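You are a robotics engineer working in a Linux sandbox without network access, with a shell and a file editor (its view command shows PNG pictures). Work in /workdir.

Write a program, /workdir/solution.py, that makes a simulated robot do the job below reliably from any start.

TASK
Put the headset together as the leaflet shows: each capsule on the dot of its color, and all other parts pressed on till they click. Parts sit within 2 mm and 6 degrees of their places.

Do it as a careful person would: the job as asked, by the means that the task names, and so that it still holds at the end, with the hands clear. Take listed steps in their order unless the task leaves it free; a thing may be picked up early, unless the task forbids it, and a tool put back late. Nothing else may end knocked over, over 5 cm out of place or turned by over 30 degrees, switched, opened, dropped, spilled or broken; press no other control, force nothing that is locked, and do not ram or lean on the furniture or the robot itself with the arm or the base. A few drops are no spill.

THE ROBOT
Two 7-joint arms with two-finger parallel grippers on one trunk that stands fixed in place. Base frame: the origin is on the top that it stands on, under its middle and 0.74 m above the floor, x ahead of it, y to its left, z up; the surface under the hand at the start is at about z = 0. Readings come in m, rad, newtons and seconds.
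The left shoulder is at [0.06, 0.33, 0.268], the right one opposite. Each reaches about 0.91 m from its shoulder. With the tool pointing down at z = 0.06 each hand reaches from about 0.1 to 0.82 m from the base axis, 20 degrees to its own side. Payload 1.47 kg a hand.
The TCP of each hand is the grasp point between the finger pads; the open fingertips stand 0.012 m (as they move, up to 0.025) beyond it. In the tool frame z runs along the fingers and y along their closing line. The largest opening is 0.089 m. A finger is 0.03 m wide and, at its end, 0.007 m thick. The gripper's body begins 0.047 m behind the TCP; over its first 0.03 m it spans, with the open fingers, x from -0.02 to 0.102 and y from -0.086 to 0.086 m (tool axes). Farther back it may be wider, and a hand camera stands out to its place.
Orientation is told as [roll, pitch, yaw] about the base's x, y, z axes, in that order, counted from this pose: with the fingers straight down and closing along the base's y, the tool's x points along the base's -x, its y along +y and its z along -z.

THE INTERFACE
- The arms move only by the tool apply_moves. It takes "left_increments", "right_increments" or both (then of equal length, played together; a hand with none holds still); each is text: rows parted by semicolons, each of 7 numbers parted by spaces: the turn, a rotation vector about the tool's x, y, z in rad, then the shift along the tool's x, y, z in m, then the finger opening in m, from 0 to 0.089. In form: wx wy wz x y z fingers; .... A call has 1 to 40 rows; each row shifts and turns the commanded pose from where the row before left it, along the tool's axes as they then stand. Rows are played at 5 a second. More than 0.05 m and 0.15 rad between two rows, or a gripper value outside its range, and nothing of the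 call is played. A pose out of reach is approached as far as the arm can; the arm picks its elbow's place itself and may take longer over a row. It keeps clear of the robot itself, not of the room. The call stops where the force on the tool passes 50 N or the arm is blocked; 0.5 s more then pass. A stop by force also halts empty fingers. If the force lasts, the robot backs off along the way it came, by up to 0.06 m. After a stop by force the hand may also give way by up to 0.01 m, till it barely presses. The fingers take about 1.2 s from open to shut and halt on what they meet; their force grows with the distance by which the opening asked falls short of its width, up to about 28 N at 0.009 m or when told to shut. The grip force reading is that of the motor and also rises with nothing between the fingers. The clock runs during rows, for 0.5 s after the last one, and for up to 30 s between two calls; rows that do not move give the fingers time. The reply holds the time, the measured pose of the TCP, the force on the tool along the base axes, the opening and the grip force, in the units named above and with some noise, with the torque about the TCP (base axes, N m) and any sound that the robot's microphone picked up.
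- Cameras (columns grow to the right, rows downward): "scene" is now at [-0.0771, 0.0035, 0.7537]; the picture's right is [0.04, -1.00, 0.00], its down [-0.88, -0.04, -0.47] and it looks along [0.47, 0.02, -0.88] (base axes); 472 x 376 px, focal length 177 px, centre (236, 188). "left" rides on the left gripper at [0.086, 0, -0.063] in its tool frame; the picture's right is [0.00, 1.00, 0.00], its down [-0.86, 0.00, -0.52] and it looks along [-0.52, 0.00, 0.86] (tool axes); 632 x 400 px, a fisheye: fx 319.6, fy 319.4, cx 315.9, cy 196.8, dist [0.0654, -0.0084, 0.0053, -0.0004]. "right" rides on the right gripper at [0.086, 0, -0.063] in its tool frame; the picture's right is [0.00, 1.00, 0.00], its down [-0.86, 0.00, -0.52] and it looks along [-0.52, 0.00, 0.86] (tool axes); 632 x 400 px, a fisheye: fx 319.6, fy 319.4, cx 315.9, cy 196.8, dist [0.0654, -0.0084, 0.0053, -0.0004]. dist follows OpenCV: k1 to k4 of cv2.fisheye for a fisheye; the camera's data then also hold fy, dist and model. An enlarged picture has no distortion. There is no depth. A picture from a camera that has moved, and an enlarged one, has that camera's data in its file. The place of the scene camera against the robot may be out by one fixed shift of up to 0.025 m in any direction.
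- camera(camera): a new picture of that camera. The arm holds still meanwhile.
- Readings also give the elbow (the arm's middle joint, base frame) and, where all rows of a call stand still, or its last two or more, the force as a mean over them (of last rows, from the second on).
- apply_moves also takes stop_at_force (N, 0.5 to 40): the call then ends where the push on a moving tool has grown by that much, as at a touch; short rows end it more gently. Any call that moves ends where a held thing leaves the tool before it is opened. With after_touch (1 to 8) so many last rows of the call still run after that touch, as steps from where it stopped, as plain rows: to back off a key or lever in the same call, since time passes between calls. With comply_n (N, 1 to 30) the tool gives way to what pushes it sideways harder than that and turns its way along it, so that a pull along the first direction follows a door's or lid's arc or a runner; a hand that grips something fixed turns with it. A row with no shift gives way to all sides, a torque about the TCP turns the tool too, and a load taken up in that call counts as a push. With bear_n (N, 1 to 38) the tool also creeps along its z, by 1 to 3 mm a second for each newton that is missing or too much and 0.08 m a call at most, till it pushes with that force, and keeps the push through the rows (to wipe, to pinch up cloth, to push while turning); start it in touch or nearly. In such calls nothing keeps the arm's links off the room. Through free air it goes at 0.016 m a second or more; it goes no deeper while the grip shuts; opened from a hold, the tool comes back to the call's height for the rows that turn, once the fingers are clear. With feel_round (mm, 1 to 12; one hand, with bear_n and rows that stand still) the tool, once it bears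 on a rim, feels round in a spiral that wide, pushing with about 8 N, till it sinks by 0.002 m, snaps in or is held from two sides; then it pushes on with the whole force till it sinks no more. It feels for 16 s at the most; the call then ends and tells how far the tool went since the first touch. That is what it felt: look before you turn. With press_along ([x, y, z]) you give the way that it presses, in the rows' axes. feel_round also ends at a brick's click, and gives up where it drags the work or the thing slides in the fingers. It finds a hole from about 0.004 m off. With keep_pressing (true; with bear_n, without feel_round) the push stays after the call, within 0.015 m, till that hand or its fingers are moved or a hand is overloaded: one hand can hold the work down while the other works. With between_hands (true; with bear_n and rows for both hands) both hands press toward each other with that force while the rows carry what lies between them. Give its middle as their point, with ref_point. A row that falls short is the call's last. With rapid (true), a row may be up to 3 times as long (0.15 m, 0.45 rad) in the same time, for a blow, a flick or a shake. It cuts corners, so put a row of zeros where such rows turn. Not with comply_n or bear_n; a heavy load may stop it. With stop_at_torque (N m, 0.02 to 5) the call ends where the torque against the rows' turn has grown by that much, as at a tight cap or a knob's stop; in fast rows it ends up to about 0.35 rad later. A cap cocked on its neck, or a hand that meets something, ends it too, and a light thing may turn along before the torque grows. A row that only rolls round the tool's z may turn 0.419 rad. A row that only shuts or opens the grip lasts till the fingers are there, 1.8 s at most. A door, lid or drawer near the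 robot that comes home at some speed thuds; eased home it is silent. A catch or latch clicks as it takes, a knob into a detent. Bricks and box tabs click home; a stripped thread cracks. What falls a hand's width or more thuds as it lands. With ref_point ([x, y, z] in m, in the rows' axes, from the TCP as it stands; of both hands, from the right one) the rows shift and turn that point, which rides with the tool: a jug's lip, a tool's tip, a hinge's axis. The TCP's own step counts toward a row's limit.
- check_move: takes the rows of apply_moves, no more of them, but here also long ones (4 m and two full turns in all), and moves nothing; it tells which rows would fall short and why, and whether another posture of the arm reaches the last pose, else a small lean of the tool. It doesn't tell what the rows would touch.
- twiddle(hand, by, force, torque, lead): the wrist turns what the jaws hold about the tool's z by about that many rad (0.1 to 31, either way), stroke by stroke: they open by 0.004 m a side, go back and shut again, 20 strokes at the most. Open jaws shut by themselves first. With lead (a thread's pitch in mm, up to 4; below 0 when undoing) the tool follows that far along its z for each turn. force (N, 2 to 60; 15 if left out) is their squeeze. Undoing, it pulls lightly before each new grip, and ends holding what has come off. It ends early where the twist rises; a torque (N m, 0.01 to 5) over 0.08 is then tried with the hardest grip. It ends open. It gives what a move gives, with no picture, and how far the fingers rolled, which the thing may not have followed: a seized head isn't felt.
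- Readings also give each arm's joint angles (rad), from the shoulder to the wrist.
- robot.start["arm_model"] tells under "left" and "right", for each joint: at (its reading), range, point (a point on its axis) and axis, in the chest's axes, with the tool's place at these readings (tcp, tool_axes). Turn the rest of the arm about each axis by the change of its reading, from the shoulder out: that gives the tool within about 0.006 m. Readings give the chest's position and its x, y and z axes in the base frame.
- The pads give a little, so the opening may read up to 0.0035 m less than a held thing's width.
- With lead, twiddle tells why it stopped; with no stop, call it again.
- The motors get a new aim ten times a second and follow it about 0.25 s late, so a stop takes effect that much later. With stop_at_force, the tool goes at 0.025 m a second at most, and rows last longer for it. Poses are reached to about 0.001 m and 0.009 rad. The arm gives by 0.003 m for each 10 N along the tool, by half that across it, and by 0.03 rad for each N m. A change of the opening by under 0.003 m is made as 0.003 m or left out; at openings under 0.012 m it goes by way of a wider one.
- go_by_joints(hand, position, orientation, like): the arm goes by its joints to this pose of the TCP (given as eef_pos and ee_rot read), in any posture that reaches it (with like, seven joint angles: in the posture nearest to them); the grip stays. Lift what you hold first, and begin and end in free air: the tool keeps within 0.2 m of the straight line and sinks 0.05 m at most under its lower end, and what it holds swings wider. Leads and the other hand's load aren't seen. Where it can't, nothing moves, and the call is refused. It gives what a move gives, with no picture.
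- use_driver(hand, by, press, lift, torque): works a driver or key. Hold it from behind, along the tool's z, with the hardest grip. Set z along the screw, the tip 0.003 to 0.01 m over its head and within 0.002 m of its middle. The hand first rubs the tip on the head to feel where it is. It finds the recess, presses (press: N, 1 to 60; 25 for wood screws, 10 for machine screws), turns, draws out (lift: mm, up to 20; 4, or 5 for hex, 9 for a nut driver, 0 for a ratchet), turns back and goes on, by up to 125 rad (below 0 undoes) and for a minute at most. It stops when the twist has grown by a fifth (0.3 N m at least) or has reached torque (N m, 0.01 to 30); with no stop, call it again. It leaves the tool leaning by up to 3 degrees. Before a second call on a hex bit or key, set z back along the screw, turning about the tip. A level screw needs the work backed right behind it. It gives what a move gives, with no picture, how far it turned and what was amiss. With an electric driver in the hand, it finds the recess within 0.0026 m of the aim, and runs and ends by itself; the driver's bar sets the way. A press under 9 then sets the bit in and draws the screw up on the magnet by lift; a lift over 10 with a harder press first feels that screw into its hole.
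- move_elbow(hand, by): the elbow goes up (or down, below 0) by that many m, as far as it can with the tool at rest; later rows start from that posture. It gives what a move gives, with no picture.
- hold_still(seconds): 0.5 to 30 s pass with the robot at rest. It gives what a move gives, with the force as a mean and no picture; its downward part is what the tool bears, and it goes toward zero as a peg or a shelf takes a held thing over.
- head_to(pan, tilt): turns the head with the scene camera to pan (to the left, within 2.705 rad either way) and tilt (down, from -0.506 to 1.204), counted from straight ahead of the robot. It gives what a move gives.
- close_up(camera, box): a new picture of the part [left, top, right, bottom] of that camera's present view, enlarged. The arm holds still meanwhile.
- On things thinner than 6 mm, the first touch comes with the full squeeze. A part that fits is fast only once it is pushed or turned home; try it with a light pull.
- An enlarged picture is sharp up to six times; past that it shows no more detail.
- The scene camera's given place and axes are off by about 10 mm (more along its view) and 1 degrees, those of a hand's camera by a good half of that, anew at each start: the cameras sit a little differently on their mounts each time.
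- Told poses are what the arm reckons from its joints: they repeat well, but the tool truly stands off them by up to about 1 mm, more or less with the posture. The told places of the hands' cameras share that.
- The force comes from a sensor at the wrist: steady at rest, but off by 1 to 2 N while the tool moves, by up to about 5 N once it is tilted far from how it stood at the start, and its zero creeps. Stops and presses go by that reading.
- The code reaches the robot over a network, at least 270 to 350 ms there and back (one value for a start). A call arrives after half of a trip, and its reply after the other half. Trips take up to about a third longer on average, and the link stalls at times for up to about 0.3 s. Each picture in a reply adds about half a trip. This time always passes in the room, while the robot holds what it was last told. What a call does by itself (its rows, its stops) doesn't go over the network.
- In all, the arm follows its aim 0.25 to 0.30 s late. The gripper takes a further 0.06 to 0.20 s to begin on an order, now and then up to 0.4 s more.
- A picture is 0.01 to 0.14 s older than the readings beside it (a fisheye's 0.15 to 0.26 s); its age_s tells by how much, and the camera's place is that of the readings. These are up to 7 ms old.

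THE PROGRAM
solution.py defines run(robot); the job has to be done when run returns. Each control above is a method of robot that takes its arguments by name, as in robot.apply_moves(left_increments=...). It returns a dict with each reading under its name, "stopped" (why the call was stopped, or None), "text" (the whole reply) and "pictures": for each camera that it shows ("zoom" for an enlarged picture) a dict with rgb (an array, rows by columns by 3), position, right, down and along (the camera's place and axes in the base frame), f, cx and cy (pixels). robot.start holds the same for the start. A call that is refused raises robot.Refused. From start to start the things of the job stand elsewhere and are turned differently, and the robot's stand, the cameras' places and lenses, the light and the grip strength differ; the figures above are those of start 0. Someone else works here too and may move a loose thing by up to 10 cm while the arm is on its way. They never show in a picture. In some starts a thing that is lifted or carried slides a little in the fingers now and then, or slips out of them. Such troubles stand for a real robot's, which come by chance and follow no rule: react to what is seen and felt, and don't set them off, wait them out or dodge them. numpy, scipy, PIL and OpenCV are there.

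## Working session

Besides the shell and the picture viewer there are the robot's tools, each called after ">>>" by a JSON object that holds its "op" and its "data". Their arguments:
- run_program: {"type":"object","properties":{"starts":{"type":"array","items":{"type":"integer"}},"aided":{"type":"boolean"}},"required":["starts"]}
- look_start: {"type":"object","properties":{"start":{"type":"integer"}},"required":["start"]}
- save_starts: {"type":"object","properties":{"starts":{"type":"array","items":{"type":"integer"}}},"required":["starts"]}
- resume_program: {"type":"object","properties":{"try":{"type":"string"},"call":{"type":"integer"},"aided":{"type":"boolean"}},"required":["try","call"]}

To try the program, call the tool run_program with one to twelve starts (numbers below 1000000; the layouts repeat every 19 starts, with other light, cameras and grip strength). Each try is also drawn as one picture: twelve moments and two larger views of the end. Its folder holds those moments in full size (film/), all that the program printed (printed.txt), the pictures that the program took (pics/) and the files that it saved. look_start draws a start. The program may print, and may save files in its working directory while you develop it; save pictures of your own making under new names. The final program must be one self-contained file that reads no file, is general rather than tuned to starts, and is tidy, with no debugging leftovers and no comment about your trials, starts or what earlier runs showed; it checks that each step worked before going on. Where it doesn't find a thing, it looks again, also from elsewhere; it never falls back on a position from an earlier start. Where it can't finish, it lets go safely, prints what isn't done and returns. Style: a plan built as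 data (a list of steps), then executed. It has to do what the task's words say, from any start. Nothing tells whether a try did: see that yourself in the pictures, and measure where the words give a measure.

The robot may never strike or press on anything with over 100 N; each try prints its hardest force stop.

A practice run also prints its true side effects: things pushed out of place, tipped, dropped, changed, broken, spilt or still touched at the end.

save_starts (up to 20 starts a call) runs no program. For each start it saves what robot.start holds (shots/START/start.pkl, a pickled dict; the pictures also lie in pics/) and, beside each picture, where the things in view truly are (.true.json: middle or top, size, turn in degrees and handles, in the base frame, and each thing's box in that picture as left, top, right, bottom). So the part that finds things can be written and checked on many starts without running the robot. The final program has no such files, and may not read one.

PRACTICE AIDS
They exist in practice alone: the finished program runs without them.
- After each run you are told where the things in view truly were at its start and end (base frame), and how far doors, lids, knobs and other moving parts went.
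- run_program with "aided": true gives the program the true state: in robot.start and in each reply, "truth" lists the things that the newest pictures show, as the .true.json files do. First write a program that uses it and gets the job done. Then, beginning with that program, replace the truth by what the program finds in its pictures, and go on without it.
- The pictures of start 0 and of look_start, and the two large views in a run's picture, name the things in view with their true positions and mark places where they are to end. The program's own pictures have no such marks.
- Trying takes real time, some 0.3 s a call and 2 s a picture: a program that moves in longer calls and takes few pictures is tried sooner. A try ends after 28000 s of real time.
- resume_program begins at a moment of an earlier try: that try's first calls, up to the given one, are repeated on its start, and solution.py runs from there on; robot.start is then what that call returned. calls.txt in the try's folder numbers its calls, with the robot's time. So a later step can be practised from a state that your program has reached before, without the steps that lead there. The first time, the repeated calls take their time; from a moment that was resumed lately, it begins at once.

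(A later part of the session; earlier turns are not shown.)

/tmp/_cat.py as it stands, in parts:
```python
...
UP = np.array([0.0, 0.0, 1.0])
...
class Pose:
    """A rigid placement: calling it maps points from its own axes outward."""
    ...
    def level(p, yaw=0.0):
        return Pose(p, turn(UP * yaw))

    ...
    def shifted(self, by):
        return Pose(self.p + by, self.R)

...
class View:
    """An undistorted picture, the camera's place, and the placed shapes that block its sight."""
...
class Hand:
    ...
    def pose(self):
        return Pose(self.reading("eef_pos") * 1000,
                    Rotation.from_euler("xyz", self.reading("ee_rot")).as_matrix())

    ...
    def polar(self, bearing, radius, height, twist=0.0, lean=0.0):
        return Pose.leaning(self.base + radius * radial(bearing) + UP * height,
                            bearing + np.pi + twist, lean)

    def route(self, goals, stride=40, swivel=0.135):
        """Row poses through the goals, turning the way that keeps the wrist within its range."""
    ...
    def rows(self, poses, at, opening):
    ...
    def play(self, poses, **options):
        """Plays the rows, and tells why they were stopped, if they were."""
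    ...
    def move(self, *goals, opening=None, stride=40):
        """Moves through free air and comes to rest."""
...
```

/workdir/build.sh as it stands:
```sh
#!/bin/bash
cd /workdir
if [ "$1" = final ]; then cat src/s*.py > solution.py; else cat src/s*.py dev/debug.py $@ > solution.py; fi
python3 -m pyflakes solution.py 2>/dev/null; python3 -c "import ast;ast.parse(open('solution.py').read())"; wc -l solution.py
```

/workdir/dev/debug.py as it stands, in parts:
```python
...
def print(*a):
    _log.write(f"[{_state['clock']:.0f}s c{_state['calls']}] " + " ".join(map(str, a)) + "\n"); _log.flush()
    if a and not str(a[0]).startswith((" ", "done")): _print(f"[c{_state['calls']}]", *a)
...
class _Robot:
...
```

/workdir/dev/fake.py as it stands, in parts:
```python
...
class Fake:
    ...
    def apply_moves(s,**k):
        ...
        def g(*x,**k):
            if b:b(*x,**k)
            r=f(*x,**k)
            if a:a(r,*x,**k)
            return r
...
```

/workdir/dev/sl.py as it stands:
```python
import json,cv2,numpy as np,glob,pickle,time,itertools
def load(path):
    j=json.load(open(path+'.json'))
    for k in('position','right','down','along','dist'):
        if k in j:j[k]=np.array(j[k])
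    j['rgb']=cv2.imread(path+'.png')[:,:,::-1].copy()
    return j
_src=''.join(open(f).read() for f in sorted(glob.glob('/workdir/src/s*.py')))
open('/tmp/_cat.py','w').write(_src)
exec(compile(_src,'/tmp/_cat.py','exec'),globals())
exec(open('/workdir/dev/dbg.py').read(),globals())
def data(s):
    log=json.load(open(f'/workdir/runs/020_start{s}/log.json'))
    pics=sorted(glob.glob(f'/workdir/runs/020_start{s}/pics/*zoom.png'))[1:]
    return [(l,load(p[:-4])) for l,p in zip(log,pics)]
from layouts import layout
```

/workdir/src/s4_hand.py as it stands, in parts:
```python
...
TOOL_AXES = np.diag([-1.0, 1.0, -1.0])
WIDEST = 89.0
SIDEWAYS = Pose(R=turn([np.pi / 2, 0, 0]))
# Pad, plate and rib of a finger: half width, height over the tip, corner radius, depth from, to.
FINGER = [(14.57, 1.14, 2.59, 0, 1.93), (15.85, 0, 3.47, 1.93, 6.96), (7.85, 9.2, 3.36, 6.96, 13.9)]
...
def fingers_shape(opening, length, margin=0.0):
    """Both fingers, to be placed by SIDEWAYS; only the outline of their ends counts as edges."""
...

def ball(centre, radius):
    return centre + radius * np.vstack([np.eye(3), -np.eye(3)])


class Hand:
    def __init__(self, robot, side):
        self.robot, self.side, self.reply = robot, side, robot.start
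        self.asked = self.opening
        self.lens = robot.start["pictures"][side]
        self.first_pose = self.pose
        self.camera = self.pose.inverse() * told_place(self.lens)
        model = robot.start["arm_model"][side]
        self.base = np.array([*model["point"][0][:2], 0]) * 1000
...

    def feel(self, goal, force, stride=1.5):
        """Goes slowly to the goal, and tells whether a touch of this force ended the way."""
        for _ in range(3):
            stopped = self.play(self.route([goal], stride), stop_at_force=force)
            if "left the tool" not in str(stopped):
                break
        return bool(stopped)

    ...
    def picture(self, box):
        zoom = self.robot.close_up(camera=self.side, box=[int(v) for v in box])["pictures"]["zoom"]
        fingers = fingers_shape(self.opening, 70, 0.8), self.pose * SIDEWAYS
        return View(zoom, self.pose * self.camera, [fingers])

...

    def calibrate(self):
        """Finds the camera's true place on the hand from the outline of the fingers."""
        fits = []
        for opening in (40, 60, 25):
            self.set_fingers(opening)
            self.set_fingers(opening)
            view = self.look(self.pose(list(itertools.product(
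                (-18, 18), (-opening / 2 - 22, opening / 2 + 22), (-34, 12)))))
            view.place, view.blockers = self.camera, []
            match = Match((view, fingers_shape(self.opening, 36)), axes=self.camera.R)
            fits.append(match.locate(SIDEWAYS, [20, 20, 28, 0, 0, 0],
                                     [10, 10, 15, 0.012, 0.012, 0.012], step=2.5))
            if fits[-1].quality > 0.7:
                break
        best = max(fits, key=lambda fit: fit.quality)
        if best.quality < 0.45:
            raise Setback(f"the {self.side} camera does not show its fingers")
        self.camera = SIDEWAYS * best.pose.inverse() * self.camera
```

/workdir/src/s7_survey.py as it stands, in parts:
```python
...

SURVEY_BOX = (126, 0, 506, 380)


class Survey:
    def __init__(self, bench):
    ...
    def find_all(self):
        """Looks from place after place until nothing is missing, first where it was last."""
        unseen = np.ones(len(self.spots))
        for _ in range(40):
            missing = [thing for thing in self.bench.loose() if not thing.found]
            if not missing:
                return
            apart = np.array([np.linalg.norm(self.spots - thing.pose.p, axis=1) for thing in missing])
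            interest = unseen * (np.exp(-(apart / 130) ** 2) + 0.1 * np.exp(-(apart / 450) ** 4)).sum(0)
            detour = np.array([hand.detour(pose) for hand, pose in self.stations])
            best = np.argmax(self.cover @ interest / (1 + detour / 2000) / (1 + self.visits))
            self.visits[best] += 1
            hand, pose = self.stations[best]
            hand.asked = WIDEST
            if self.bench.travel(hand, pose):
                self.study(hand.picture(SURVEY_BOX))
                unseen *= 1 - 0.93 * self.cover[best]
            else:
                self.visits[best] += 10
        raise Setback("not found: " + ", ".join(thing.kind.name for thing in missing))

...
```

View /tmp/a.png

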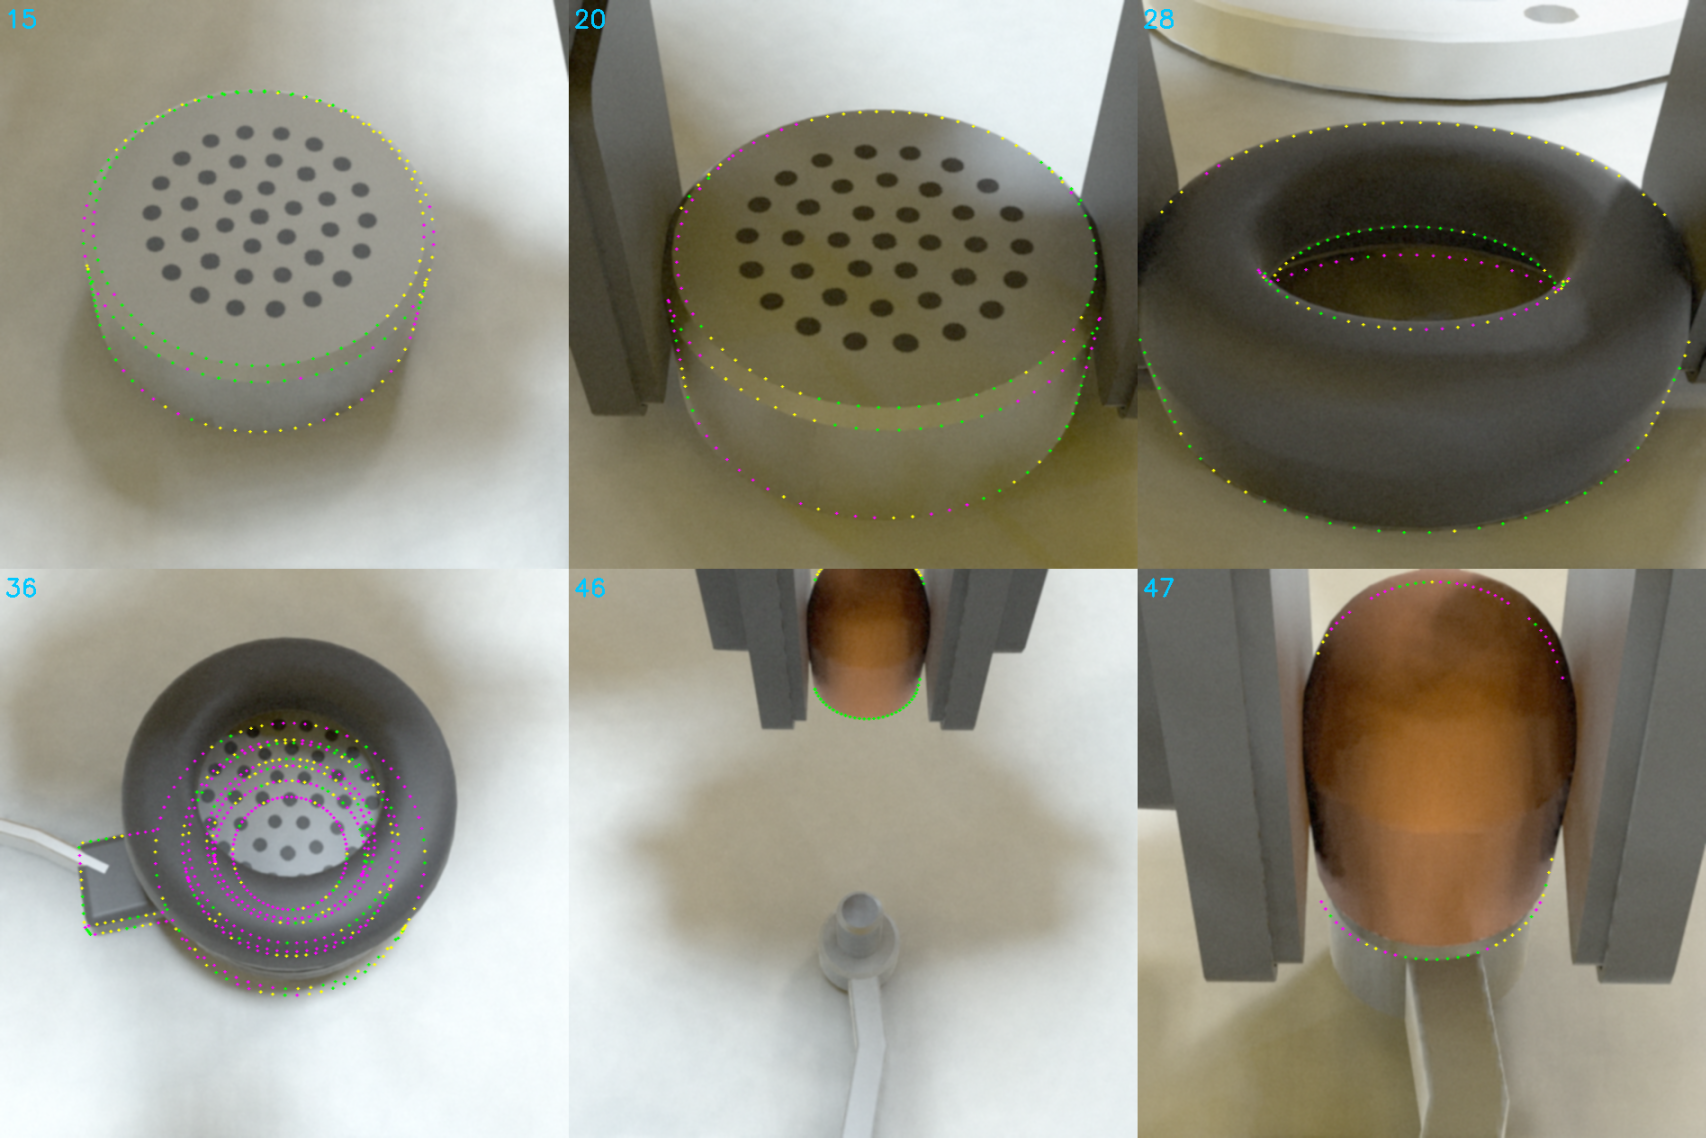

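```bash
cd /workdir
cat > dev/x12.py <<'E'

def run(robot):
    robot = _Robot(robot)
    for side, spot, yaw in (("right", (331, -40, 110), -2.86), ("left", (290, 196, 110), -3.1)):
        h = Hand(robot, side)
        if side == "left":
            r = Hand(robot, "right"); r.reply = last.reply; r.move(r.polar(-0.5, 350, 250)); h.reply = r.reply
        last = h
        goal = Pose.level(spot, yaw)
        h.move(goal.shifted(UP * 100), goal)
        def err(g=goal):
            return f"{(h.pose.p - g.p).round(2).tolist()} r{(Rotation.from_matrix(h.pose.R @ g.R.T).as_rotvec() * 1000).round().tolist()}"
        def away():
            h.move(goal.shifted([25, 15, 35]))
        for name, up, stride in (("9/5", 9, 5), ("20/5", 20, 5), ("9/1.5", 9, 1.5), ("3/1.5", 3, 1.5), ("0", 0, 5)):
            away(); print(" ", side, name)
            for i in range(4):
                h.move(goal.shifted(UP * up), goal, stride=stride); print("     ", err())
            for k in (1, 2, 3):
                h.play([h.pose.shifted(-UP * 1.5), h.pose.shifted(-UP * 3)], stop_at_force=4); print("        down", err(goal.shifted(-UP * 3 * k)))
E
./build.sh dev/x12.py
```

```text
1596 solution.py
```

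>>> {"op": "run_program", "data": {"starts": [0]}}

```text
start 0: the program ran to its end; ended at 203 s after 83 calls; force stops 0; side effects: none; picture: runs/022_start0/film.png
truly, at the start (base frame, m): headset frame middle [0.395, 0.019, 0.009], turned -89.0 degrees; blue speaker capsule middle [0.187, -0.134, 0.009], turned 113.0 degrees; red speaker capsule middle [0.255, 0.237, 0.009], turned 66.0 degrees; speaker grille middle [0.327, -0.118, 0.008], turned 78.0 degrees; ear cushion middle [0.335, 0.202, 0.008], turned -130.0 degrees; speaker grille middle [0.48, -0.251, 0.008], turned -62.0 degrees; ear cushion middle [0.16, -0.242, 0.008], turned -151.0 degrees; microphone boom middle [0.5, 0.349, 0.012], turned -83.0 degrees; foam windscreen middle [0.373, -0.193, 0.012], turned 4.0 degrees; headset leaflet middle [0.622, 0.022, 0.133], turned -90.0 degrees
truly, at the end (base frame, m): headset frame middle [0.395, 0.019, 0.009], turned -89.0 degrees; blue speaker capsule middle [0.187, -0.134, 0.009], turned 113.0 degrees; red speaker capsule middle [0.255, 0.237, 0.009], turned 66.0 degrees; speaker grille middle [0.327, -0.118, 0.008], turned 78.0 degrees; ear cushion middle [0.335, 0.202, 0.008], turned -130.0 degrees; speaker grille middle [0.48, -0.251, 0.008], turned -62.0 degrees; ear cushion middle [0.16, -0.242, 0.008], turned -151.0 degrees; microphone boom middle [0.5, 0.349, 0.012], turned -83.0 degrees; foam windscreen middle [0.373, -0.193, 0.012], turned 4.0 degrees; headset leaflet middle [0.622, 0.022, 0.133], turned -90.0 degrees
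```

```bash
cd /workdir; cut -d']' -f2- runs/022*/log.txt
```

```text
   right 9/5
       [-0.3, -0.1, -0.9] r[0.0, 0.0, 4.0]
       [0.2, -0.4, 0.2] r[0.0, 0.0, 4.0]
       [-0.1, 0.3, -0.2] r[0.0, 0.0, -4.0]
       [0.2, 0.0, 0.8] r[0.0, 0.0, -4.0]
         down [0.3, 0.2, 0.3] r[0.0, 0.0, -4.0]
         down [0.3, 0.1, 0.1] r[0.0, 0.0, -4.0]
         down [0.5, 0.2, 0.3] r[0.0, 0.0, -4.0]
   right 20/5
       [-0.3, 0.0, 0.2] r[0.0, 0.0, 5.0]
       [0.2, 0.5, 0.7] r[0.0, 0.0, -4.0]
       [-0.5, -0.3, 0.0] r[0.0, 0.0, -4.0]
       [0.3, 0.0, -0.5] r[0.0, 0.0, 5.0]
         down [0.2, -0.2, -0.8] r[0.0, 0.0, 5.0]
         down [0.3, -0.2, -0.1] r[0.0, 0.0, 5.0]
         down [0.6, -0.1, -0.1] r[0.0, 0.0, 5.0]
   right 9/1.5
       [-1.0, -0.5, -0.2] r[1.0, 6.0, -2.0]
       [0.4, -0.6, -0.6] r[-6.0, -4.0, -3.0]
       [0.5, 1.0, 1.3] r[3.0, 6.0, 6.0]
       [0.0, 0.2, 0.1] r[3.0, -3.0, -2.0]
         down [0.3, 0.2, -0.2] r[3.0, -3.0, -2.0]
         down [0.3, 0.2, -0.4] r[3.0, -3.0, -2.0]
         down [-0.1, 0.2, -0.7] r[3.0, -3.0, -2.0]
   right 3/1.5
       [1.4, -1.1, -1.0] r[-2.0, -6.0, -0.0]
       [0.4, -0.3, 0.1] r[-2.0, 3.0, -2.0]
       [0.5, -0.1, 0.0] r[-2.0, 3.0, -2.0]
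       [-0.7, -0.3, 0.3] r[7.0, -5.0, 6.0]
         down [-0.6, -0.2, -0.1] r[7.0, -5.0, 6.0]
         down [-0.3, 0.2, -0.3] r[7.0, -5.0, 6.0]
         down [-1.4, 0.2, -0.7] r[7.0, -5.0, 6.0]
   right 0
       [-0.2, 0.9, -0.4] r[0.0, 0.0, -1.0]
       [-0.2, -0.3, -0.4] r[0.0, 0.0, -1.0]
       [0.0, 0.0, 0.5] r[0.0, 0.0, -1.0]
       [-0.1, -0.2, -0.6] r[-1.0, 2.0, -1.0]
         down [0.1, -0.3, 0.2] r[-1.0, 2.0, -1.0]
         down [0.3, -0.2, -0.4] r[-1.0, 2.0, -1.0]
         down [0.4, 0.0, -0.1] r[0.0, 0.0, -1.0]
   left 9/5
       [0.0, -0.4, 0.2] r[-4.0, 2.0, -1.0]
       [-0.1, -0.3, 0.3] r[5.0, -7.0, -1.0]
       [0.4, 0.1, -1.1] r[5.0, 2.0, -1.0]
       [0.0, 0.6, 0.6] r[-4.0, 2.0, 7.0]
         down [0.0, 0.8, 0.3] r[-4.0, 3.0, 7.0]
         down [-0.1, 0.5, 0.3] r[-4.0, 2.0, 7.0]
         down [-0.8, 0.6, 0.2] r[-4.0, 2.0, 7.0]
   left 20/5
       [-0.1, -0.4, -0.2] r[-2.0, -5.0, -2.0]
       [-0.1, -0.1, -0.1] r[7.0, 2.0, -3.0]
       [0.8, 0.4, 0.2] r[-2.0, 2.0, 5.0]
       [-0.7, -0.3, -0.7] r[-2.0, 2.0, -3.0]
         down [-0.8, -0.3, 0.2] r[-2.0, 2.0, -3.0]
         down [-0.5, -0.5, -0.6] r[-2.0, 2.0, -3.0]
         down [-0.7, -0.5, -0.6] r[-2.0, 2.0, -3.0]
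   left 9/1.5
       [1.7, 0.2, -0.4] r[-5.0, -2.0, 7.0]
       [0.0, 0.5, -0.5] r[4.0, 5.0, -3.0]
       [0.3, 0.0, 0.6] r[-5.0, -4.0, -3.0]
       [0.5, -0.1, 0.3] r[3.0, 4.0, 6.0]
         down [-0.2, -0.1, -0.4] r[3.0, 4.0, 6.0]
         down [0.1, -0.5, -0.6] r[3.0, 4.0, 6.0]
         down [-0.2, -0.3, -0.6] r[3.0, 4.0, 6.0]
   left 3/1.5
       [0.0, -0.9, 0.9] r[2.0, 0.0, 5.0]
       [-0.3, 0.5, -0.2] r[2.0, 0.0, -3.0]
       [0.4, 0.1, 0.0] r[-7.0, -0.0, 5.0]
       [0.2, 0.1, 0.2] r[2.0, 0.0, -3.0]
         down [0.1, 0.2, -0.4] r[2.0, 2.0, -3.0]
         down [-0.8, -0.3, -0.9] r[2.0, 0.0, -3.0]
         down [-0.3, -0.1, 0.2] r[2.0, 2.0, -3.0]
   left 0
       [1.0, -0.2, 0.5] r[2.0, 0.0, -3.0]
       [0.1, -0.3, 0.2] r[2.0, 0.0, 5.0]
       [0.1, -0.2, 0.1] r[-7.0, -0.0, 5.0]
       [0.2, 0.8, 0.4] r[2.0, 0.0, -3.0]
         down [-0.6, 0.6, -0.1] r[2.0, 0.0, -3.0]
         down [-0.3, 0.7, -0.7] r[2.0, 0.0, -3.0]
         down [-0.4, 0.7, 0.3] r[2.0, 0.0, -3.0]
```

```bash
cd /workdir; cat > dev/x13.py <<'E'

def run(robot):
    h = Hand(robot, "right"); cmd = [h.pose]
    def go(poses, **k):
        h.reply = robot.apply_moves(**h.rows(poses, cmd[0], h.asked), **k); cmd[0] = poses[-1]
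        e = h.pose.p - cmd[0].p
        print("  ", (h.pose.p - base.p).round(2).tolist(), "err", e.round(2).tolist(), "tool", (e @ cmd[0].R).round(2).tolist(), (Rotation.from_matrix(cmd[0].R.T @ h.pose.R).as_rotvec() * 1000).round().tolist())
    for base in (Pose.level((331, -40, 110), -2.0), Pose.level((450, -300, 90), -3.6)):
        go(h.route([base]) + [base] * 2)
        for name, step, n in (("z", -UP * 0.3, 8), ("x", [0.3, 0, 0], 7), ("Z", -UP * 2.3, 8)):
            print(" ", name)
            for i in range(n): go([cmd[0].shifted(step)])
    print(" ", h.reply["text"][:1500])
E
./build.sh dev/x13.py
```

```text
1589 solution.py
```

>>> {"op": "run_program", "data": {"starts": [0]}}

```text
start 0: the program ran to its end; ended at 59 s after 48 calls; force stops 0; side effects: none; picture: runs/023_start0/film.png
truly, at the start (base frame, m): headset frame middle [0.395, 0.019, 0.009], turned -89.0 degrees; blue speaker capsule middle [0.187, -0.134, 0.009], turned 113.0 degrees; red speaker capsule middle [0.255, 0.237, 0.009], turned 66.0 degrees; speaker grille middle [0.327, -0.118, 0.008], turned 78.0 degrees; ear cushion middle [0.335, 0.202, 0.008], turned -130.0 degrees; speaker grille middle [0.48, -0.251, 0.008], turned -62.0 degrees; ear cushion middle [0.16, -0.242, 0.008], turned -151.0 degrees; microphone boom middle [0.5, 0.349, 0.012], turned -83.0 degrees; foam windscreen middle [0.373, -0.193, 0.012], turned 4.0 degrees; headset leaflet middle [0.622, 0.022, 0.133], turned -90.0 degrees
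truly, at the end (base frame, m): headset frame middle [0.395, 0.019, 0.009], turned -89.0 degrees; blue speaker capsule middle [0.187, -0.134, 0.009], turned 113.0 degrees; red speaker capsule middle [0.255, 0.237, 0.009], turned 66.0 degrees; speaker grille middle [0.327, -0.118, 0.008], turned 78.0 degrees; ear cushion middle [0.335, 0.202, 0.008], turned -130.0 degrees; speaker grille middle [0.48, -0.251, 0.008], turned -62.0 degrees; ear cushion middle [0.16, -0.242, 0.008], turned -151.0 degrees; microphone boom middle [0.5, 0.349, 0.012], turned -83.0 degrees; foam windscreen middle [0.373, -0.193, 0.012], turned 4.0 degrees; headset leaflet middle [0.622, 0.022, 0.133], turned -90.0 degrees
```

```bash
cd /workdir; cut -d']' -f2- runs/023*/log.txt
```

```text
    [0.4, -0.1, -0.6] err [0.4, -0.1, -0.6] tool [-0.08, 0.41, -0.6] [-2.0, 2.0, 0.0]
   z
    [0.4, -0.2, -0.5] err [0.4, -0.2, -0.2] tool [0.02, 0.45, -0.2] [-2.0, 2.0, 1.0]
    [0.4, -0.2, -0.5] err [0.4, -0.2, 0.1] tool [0.02, 0.45, 0.1] [-2.0, 2.0, 1.0]
    [0.4, -0.2, -0.5] err [0.4, -0.2, 0.4] tool [0.02, 0.45, 0.4] [-2.0, 2.0, 1.0]
    [0.3, 0.0, -1.6] err [0.3, 0.0, -0.4] tool [-0.12, 0.27, -0.4] [-2.0, 2.0, 1.0]
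    [0.3, 0.0, -1.5] err [0.3, 0.0, -0.0] tool [-0.12, 0.27, -0.0] [-2.0, 2.0, 1.0]
    [0.3, 0.0, -1.6] err [0.3, 0.0, 0.2] tool [-0.12, 0.27, 0.2] [-2.0, 2.0, 1.0]
    [0.4, -0.2, -2.5] err [0.4, -0.2, -0.4] tool [0.02, 0.45, -0.4] [-2.0, 2.0, 1.0]
    [0.4, -0.2, -2.5] err [0.4, -0.2, -0.1] tool [0.02, 0.45, -0.1] [-2.0, 2.0, 1.0]
   x
    [0.4, -0.2, -2.5] err [0.1, -0.2, -0.1] tool [0.14, 0.17, -0.1] [-2.0, 2.0, 1.0]
    [0.4, -0.2, -2.5] err [-0.2, -0.2, -0.1] tool [0.27, -0.1, -0.1] [-2.0, 2.0, 1.0]
    [1.5, -0.1, -2.6] err [0.6, -0.1, -0.2] tool [-0.16, 0.59, -0.2] [-2.0, 2.0, 0.0]
    [1.4, 0.0, -2.6] err [0.2, 0.0, -0.2] tool [-0.08, 0.18, -0.2] [-2.0, 2.0, 1.0]
    [1.4, 0.0, -2.6] err [-0.1, 0.0, -0.2] tool [0.04, -0.09, -0.2] [-2.0, 2.0, 1.0]
    [2.4, 0.1, -2.6] err [0.6, 0.1, -0.2] tool [-0.34, 0.5, -0.2] [-2.0, 2.0, 0.0]
    [2.3, 0.1, -2.6] err [0.2, 0.1, -0.2] tool [-0.17, 0.14, -0.2] [-2.0, 2.0, 1.0]
   Z
    [2.1, -0.2, -4.7] err [-0.0, -0.2, -0.0] tool [0.18, 0.08, -0.0] [-2.0, 2.0, 0.0]
    [2.2, -0.1, -6.8] err [0.1, -0.1, 0.2] tool [0.05, 0.13, 0.2] [-2.0, 2.0, 1.0]
    [2.5, 0.0, -8.9] err [0.4, 0.0, 0.4] tool [-0.17, 0.36, 0.4] [-2.0, 2.0, 1.0]
    [2.2, -0.1, -12.1] err [0.1, -0.1, -0.5] tool [0.05, 0.13, -0.5] [-2.0, 2.0, 1.0]
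    [2.4, 0.1, -14.0] err [0.3, 0.1, -0.1] tool [-0.22, 0.23, -0.1] [-2.0, 2.0, 1.0]
    [2.3, 0.0, -16.3] err [0.2, 0.0, -0.1] tool [-0.08, 0.18, -0.1] [-2.0, 2.0, 1.0]
    [2.3, 0.0, -18.6] err [0.2, 0.0, -0.1] tool [-0.08, 0.18, -0.1] [-2.0, 2.0, 1.0]
    [2.3, 0.0, -20.8] err [0.2, 0.0, -0.0] tool [-0.08, 0.18, -0.0] [-2.0, 2.0, 0.0]
    [0.3, -0.4, 0.3] err [0.3, -0.4, 0.3] tool [-0.45, 0.23, 0.3] [-2.0, -2.0, 3.0]
   z
    [0.2, -0.3, 0.3] err [0.2, -0.3, 0.6] tool [-0.31, 0.18, 0.6] [-2.0, -2.0, 3.0]
    [0.1, -0.2, -1.0] err [0.1, -0.2, -0.4] tool [-0.18, 0.14, -0.4] [-2.0, -2.0, 3.0]
    [0.0, -0.2, -1.0] err [0.0, -0.2, -0.1] tool [-0.09, 0.18, -0.1] [-2.0, -2.0, 3.0]
    [0.0, -0.2, -1.0] err [0.0, -0.2, 0.2] tool [-0.09, 0.18, 0.2] [-2.0, -2.0, 3.0]
    [0.0, -0.2, -1.0] err [0.0, -0.2, 0.5] tool [-0.09, 0.18, 0.5] [-2.0, -2.0, 3.0]
    [0.0, -0.2, -1.9] err [0.0, -0.2, -0.1] tool [-0.09, 0.18, -0.1] [-2.0, -2.0, 3.0]
    [0.0, -0.2, -1.9] err [0.0, -0.2, 0.2] tool [-0.09, 0.18, 0.2] [-2.0, -2.0, 3.0]
    [0.0, -0.2, -1.9] err [0.0, -0.2, 0.5] tool [-0.09, 0.18, 0.5] [-2.0, -2.0, 3.0]
   x
    [0.0, -0.2, -1.9] err [-0.3, -0.2, 0.5] tool [0.18, 0.31, 0.5] [-2.0, -2.0, 3.0]
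    [1.0, -0.2, -1.8] err [0.4, -0.2, 0.6] tool [-0.45, 0.0, 0.6] [-2.0, -2.0, 3.0]
    [1.0, -0.3, -1.8] err [0.1, -0.3, 0.6] tool [-0.22, 0.22, 0.6] [-2.0, -2.0, 3.0]
    [1.0, -0.3, -1.8] err [-0.2, -0.3, 0.6] tool [0.05, 0.36, 0.6] [-2.0, -2.0, 3.0]
    [1.0, -0.3, -1.8] err [-0.5, -0.3, 0.6] tool [0.32, 0.49, 0.6] [-2.0, -2.0, 3.0]
    [1.9, -0.2, -2.0] err [0.1, -0.2, 0.4] tool [-0.18, 0.14, 0.4] [-2.0, -2.0, 3.0]
    [1.9, -0.2, -2.0] err [-0.2, -0.2, 0.4] tool [0.09, 0.27, 0.4] [-2.0, -2.0, 3.0]
   Z
    [2.1, -0.3, -4.3] err [-0.0, -0.3, 0.4] tool [-0.13, 0.27, 0.4] [0.0, -2.0, 3.0]
    [2.2, -0.5, -6.5] err [0.1, -0.5, 0.5] tool [-0.31, 0.4, 0.5] [0.0, -2.0, 3.0]
    [2.5, -0.3, -8.7] err [0.4, -0.3, 0.6] tool [-0.49, 0.09, 0.6] [-2.0, -2.0, 3.0]
    [2.5, -0.5, -11.9] err [0.4, -0.5, -0.3] tool [-0.58, 0.27, -0.3] [0.0, -2.0, 3.0]
    [2.4, -0.4, -14.1] err [0.3, -0.4, -0.2] tool [-0.45, 0.23, -0.2] [0.0, -2.0, 3.0]
    [2.4, -0.4, -15.7] err [0.3, -0.4, 0.5] tool [-0.45, 0.23, 0.5] [-2.0, -2.0, 3.0]
    [2.5, -0.6, -17.7] err [0.4, -0.6, 0.8] tool [-0.62, 0.36, 0.8] [-2.0, -2.0, 3.0]
    [2.6, -0.5, -20.4] err [0.5, -0.5, 0.4] tool [-0.67, 0.23, 0.4] [-2.0, -2.0, 1.0]
   clock: 59.1




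left_width: 0.0889
left_gripper_force: 0.1






right_width: 0.0889
right_gripper_force: 0.0




, [0.0, 1.0, 0.0], [0.0, 0.0, 1.0]]
```

```bash
cd /workdir
cat > dev/x14.py <<'E'

def run(robot):
    h = Hand(robot, "left")
    for base in (Pose.level((290.3, 196.2, 130), -3.1), Pose.level((451.6, 300.4, 120), -2.3), Pose.level((351.1, 100.8, 120), -3.9)):
        h.move(base.shifted(UP * 40), base)
        for name, k in (("force", dict(stop_at_force=4)), ("plain", {})):
            print(" ", name, (h.pose.p - base.p).round(2).tolist())
            for i in range(8):
                h.play([h.pose.shifted(-UP * 1.5), h.pose.shifted(-UP * 3)], **k)
                print("    ", (h.pose.p - base.p).round(2).tolist(), (Rotation.from_matrix(base.R.T @ h.pose.R).as_rotvec() * 1000).round().tolist())
E
./build.sh dev/x14.py
```

```text
1586 solution.py
```

>>> {"op": "run_program", "data": {"starts": [0]}}

```text
start 0: the program ran to its end; ended at 76 s after 51 calls; force stops 0; side effects: none; picture: runs/024_start0/film.png
truly, at the start (base frame, m): headset frame middle [0.395, 0.019, 0.009], turned -89.0 degrees; blue speaker capsule middle [0.187, -0.134, 0.009], turned 113.0 degrees; red speaker capsule middle [0.255, 0.237, 0.009], turned 66.0 degrees; speaker grille middle [0.327, -0.118, 0.008], turned 78.0 degrees; ear cushion middle [0.335, 0.202, 0.008], turned -130.0 degrees; speaker grille middle [0.48, -0.251, 0.008], turned -62.0 degrees; ear cushion middle [0.16, -0.242, 0.008], turned -151.0 degrees; microphone boom middle [0.5, 0.349, 0.012], turned -83.0 degrees; foam windscreen middle [0.373, -0.193, 0.012], turned 4.0 degrees; headset leaflet middle [0.622, 0.022, 0.133], turned -90.0 degrees
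truly, at the end (base frame, m): headset frame middle [0.395, 0.019, 0.009], turned -89.0 degrees; blue speaker capsule middle [0.187, -0.134, 0.009], turned 113.0 degrees; red speaker capsule middle [0.255, 0.237, 0.009], turned 66.0 degrees; speaker grille middle [0.327, -0.118, 0.008], turned 78.0 degrees; ear cushion middle [0.335, 0.202, 0.008], turned -130.0 degrees; speaker grille middle [0.48, -0.251, 0.008], turned -62.0 degrees; ear cushion middle [0.16, -0.242, 0.008], turned -151.0 degrees; microphone boom middle [0.5, 0.349, 0.012], turned -83.0 degrees; foam windscreen middle [0.373, -0.193, 0.012], turned 4.0 degrees; headset leaflet middle [0.622, 0.022, 0.133], turned -90.0 degrees
```

```bash
cd /workdir; cut -d']' -f2- runs/024*/log.txt
```

```text
   force [0.2, -0.2, 0.2]
      [0.1, -0.5, -3.3] [-3.0, -2.0, -3.0]
      [0.1, -0.3, -6.2] [-3.0, -2.0, -3.0]
      [0.0, -0.3, -8.5] [-3.0, -2.0, -3.0]
      [0.0, -0.2, -11.8] [-3.0, -2.0, -3.0]
      [-0.1, -0.2, -15.2] [-3.0, -2.0, -3.0]
      [0.5, 0.0, -18.0] [-2.0, 0.0, -3.0]
      [-0.1, -0.3, -21.3] [-3.0, -2.0, -3.0]
      [0.2, -0.2, -24.3] [-2.0, -2.0, -3.0]
   plain [0.2, -0.2, -24.3]
      [0.3, -0.3, -27.3] [-3.0, -2.0, -3.0]
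      [0.4, -0.2, -29.7] [-3.0, -2.0, -3.0]
      [0.2, -0.3, -33.1] [-3.0, -2.0, -3.0]
      [0.1, -0.1, -36.2] [-3.0, -2.0, -3.0]
      [0.2, -0.4, -39.3] [-3.0, -2.0, -3.0]
      [0.3, -0.1, -42.4] [-3.0, -2.0, -3.0]
      [0.6, -0.4, -44.5] [-3.0, 0.0, -3.0]
      [-0.1, -0.3, -48.2] [-3.0, -2.0, -3.0]
   force [0.0, 0.3, 0.5]
      [-0.4, 0.2, -2.7] [5.0, -3.0, 1.0]
      [-0.3, 0.5, -5.5] [5.0, -3.0, 1.0]
      [-0.1, 0.3, -8.9] [5.0, -3.0, 1.0]
      [-0.3, 0.2, -12.4] [5.0, -5.0, 1.0]
      [-0.3, 0.4, -14.4] [5.0, -3.0, 1.0]
      [-0.3, 0.2, -17.7] [5.0, -3.0, 1.0]
      [-0.1, 0.3, -20.9] [5.0, -3.0, 1.0]
      [-0.1, 0.2, -24.2] [5.0, -3.0, 1.0]
   plain [-0.1, 0.2, -24.2]
      [-0.2, 0.1, -26.2] [5.0, -3.0, 1.0]
      [0.1, 0.1, -29.4] [5.0, -3.0, 1.0]
      [0.2, 0.1, -32.4] [5.0, -3.0, 1.0]
      [0.0, 0.0, -35.5] [5.0, -3.0, 1.0]
      [0.2, 0.1, -38.9] [5.0, -3.0, 1.0]
      [0.3, 0.2, -41.8] [5.0, -3.0, 3.0]
      [0.4, 0.7, -44.8] [5.0, -3.0, 1.0]
      [-0.5, 0.6, -46.9] [5.0, -3.0, 3.0]
   force [0.4, -0.3, -1.1]
      [0.3, -0.4, -4.3] [-2.0, -3.0, -1.0]
      [0.4, -0.5, -7.3] [-2.0, -3.0, -1.0]
      [0.3, -0.5, -10.4] [-2.0, -3.0, -1.0]
      [0.4, -0.1, -13.5] [-2.0, -3.0, -1.0]
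      [0.6, -0.1, -16.6] [-2.0, -3.0, -1.0]
      [0.6, -0.2, -19.0] [-2.0, -3.0, -1.0]
      [0.4, -0.3, -22.8] [-2.0, -3.0, -1.0]
      [0.9, -0.3, -24.8] [-2.0, -3.0, -1.0]
   plain [0.9, -0.3, -24.8]
      [0.7, -0.7, -27.8] [-2.0, -3.0, -1.0]
      [0.9, -0.3, -31.4] [-2.0, -3.0, -1.0]
      [0.9, -0.3, -34.3] [-2.0, -3.0, -1.0]
      [0.9, -0.3, -37.2] [-2.0, -3.0, -1.0]
      [0.7, -0.3, -40.5] [-2.0, -3.0, -1.0]
      [1.0, -0.5, -43.0] [-2.0, -3.0, -1.0]
      [0.7, -0.5, -46.5] [-2.0, -3.0, -1.0]
      [0.7, 0.5, -49.0] [-2.0, -3.0, -1.0]
```

```bash
cd /workdir; python3 - <<'E'
import re
def sub(f,a,b,n=1):
    s=open('src/'+f).read(); assert a in s,(f,a); open('src/'+f,'w').write(s.replace(a,b) if n==0 else s.replace(a,b,n))
def between(f,a,b,new):
    s=open('src/'+f).read(); i=s.index(a); j=s.index(b,i) if b else len(s); open('src/'+f,'w').write(s[:i]+new+s[j:])
between('s4_hand.py','    def feel(self','    def calibrate','''    def sink(self, height, force, stride=1.5):
        """Goes slowly straight down to a height; tells whether a touch of this force came first."""
        for _ in range(3):
            goal = self.pose.shifted(UP * (height - self.pose.p[2]))
            stopped = self.play(self.route([goal], stride), stop_at_force=force)
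            if "left the tool" not in str(stopped):
                break
        return bool(stopped)

    def line_up(self, goal):
        """Comes down to the goal and evens out what is left, in the arm's whole millimetres."""
        self.move(goal.shifted(UP * 15), goal, stride=10)
        for _ in range(2):
            miss = (goal.p - self.pose.p) * [1, 1, 0]
            if abs(miss).max() > 0.6:
                self.move(self.pose.shifted(np.round(miss) * (abs(miss) > 0.6)))

    def look(self, box=WIDE_BOX):
        zoom = self.robot.close_up(camera=self.side, box=box)["pictures"]["zoom"]
        fingers = fingers_shape(self.opening, 70, 0.8), self.pose * SIDEWAYS
        return View(zoom, self.pose * self.camera, [fingers])

''')
sub('s4_hand.py','''            view = self.look(self.pose(list(itertools.product(
                (-18, 18), (-opening / 2 - 22, opening / 2 + 22), (-34, 12)))))
''','''            view = self.look([int(316 - 4 * (opening / 2 + 22)), 120, int(316 + 4 * (opening / 2 + 22)), 400])
''')
sub('s4_hand.py','WIDEST = 89.0\n','WIDEST = 89.0\nWIDE_BOX = [126, 0, 506, 380]\n')
between('s4_hand.py','def ball(','class Hand','')
sub('s7_survey.py','SURVEY_BOX = (126, 0, 506, 380)\n\n\n','')
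sub('s7_survey.py','hand.picture(SURVEY_BOX)','hand.look()')
E
python3 - <<'E'
import json,glob,numpy as np
for f in sorted(glob.glob('/workdir/runs/021_start0/pics/*zoom.json'))[:3]: print(open(f).read()[:600])
E
grep -m3 close_up runs/021_start0/calls.txt | cut -c1-200; python3 dev/ov.py 021* 2 0.6 0r 1r
```

```text
{"position": [0.3349, 0.1933, 0.329], "right": [0.0001, 1.0, 0.0007], "down": [0.8562, -0.0004, 0.5166], "along": [0.5166, 0.0005, -0.8562], "f": 540.1, "cx": 313.3, "cy": 204.7, "age_s": 0.188}
{"position": [0.3484, -0.1575, 0.3151], "right": [0.0002, 1.0, 0.0006], "down": [0.8561, -0.0004, 0.5168], "along": [0.5168, 0.0003, -0.8561], "f": 550.4, "cx": 319.3, "cy": 197.9, "age_s": 0.247}
{"position": [0.3306, -0.048, 0.3998], "right": [0.7472, 0.6647, 0.0008], "down": [0.6647, -0.7472, 0.0054], "along": [0.0041, -0.0036, -1.0], "f": 423.3, "cx": 315.6, "cy": 329.9, "age_s": 0.248}
3 3.0 s close_up
6 6.9 s close_up
11 25.4 s close_up
```

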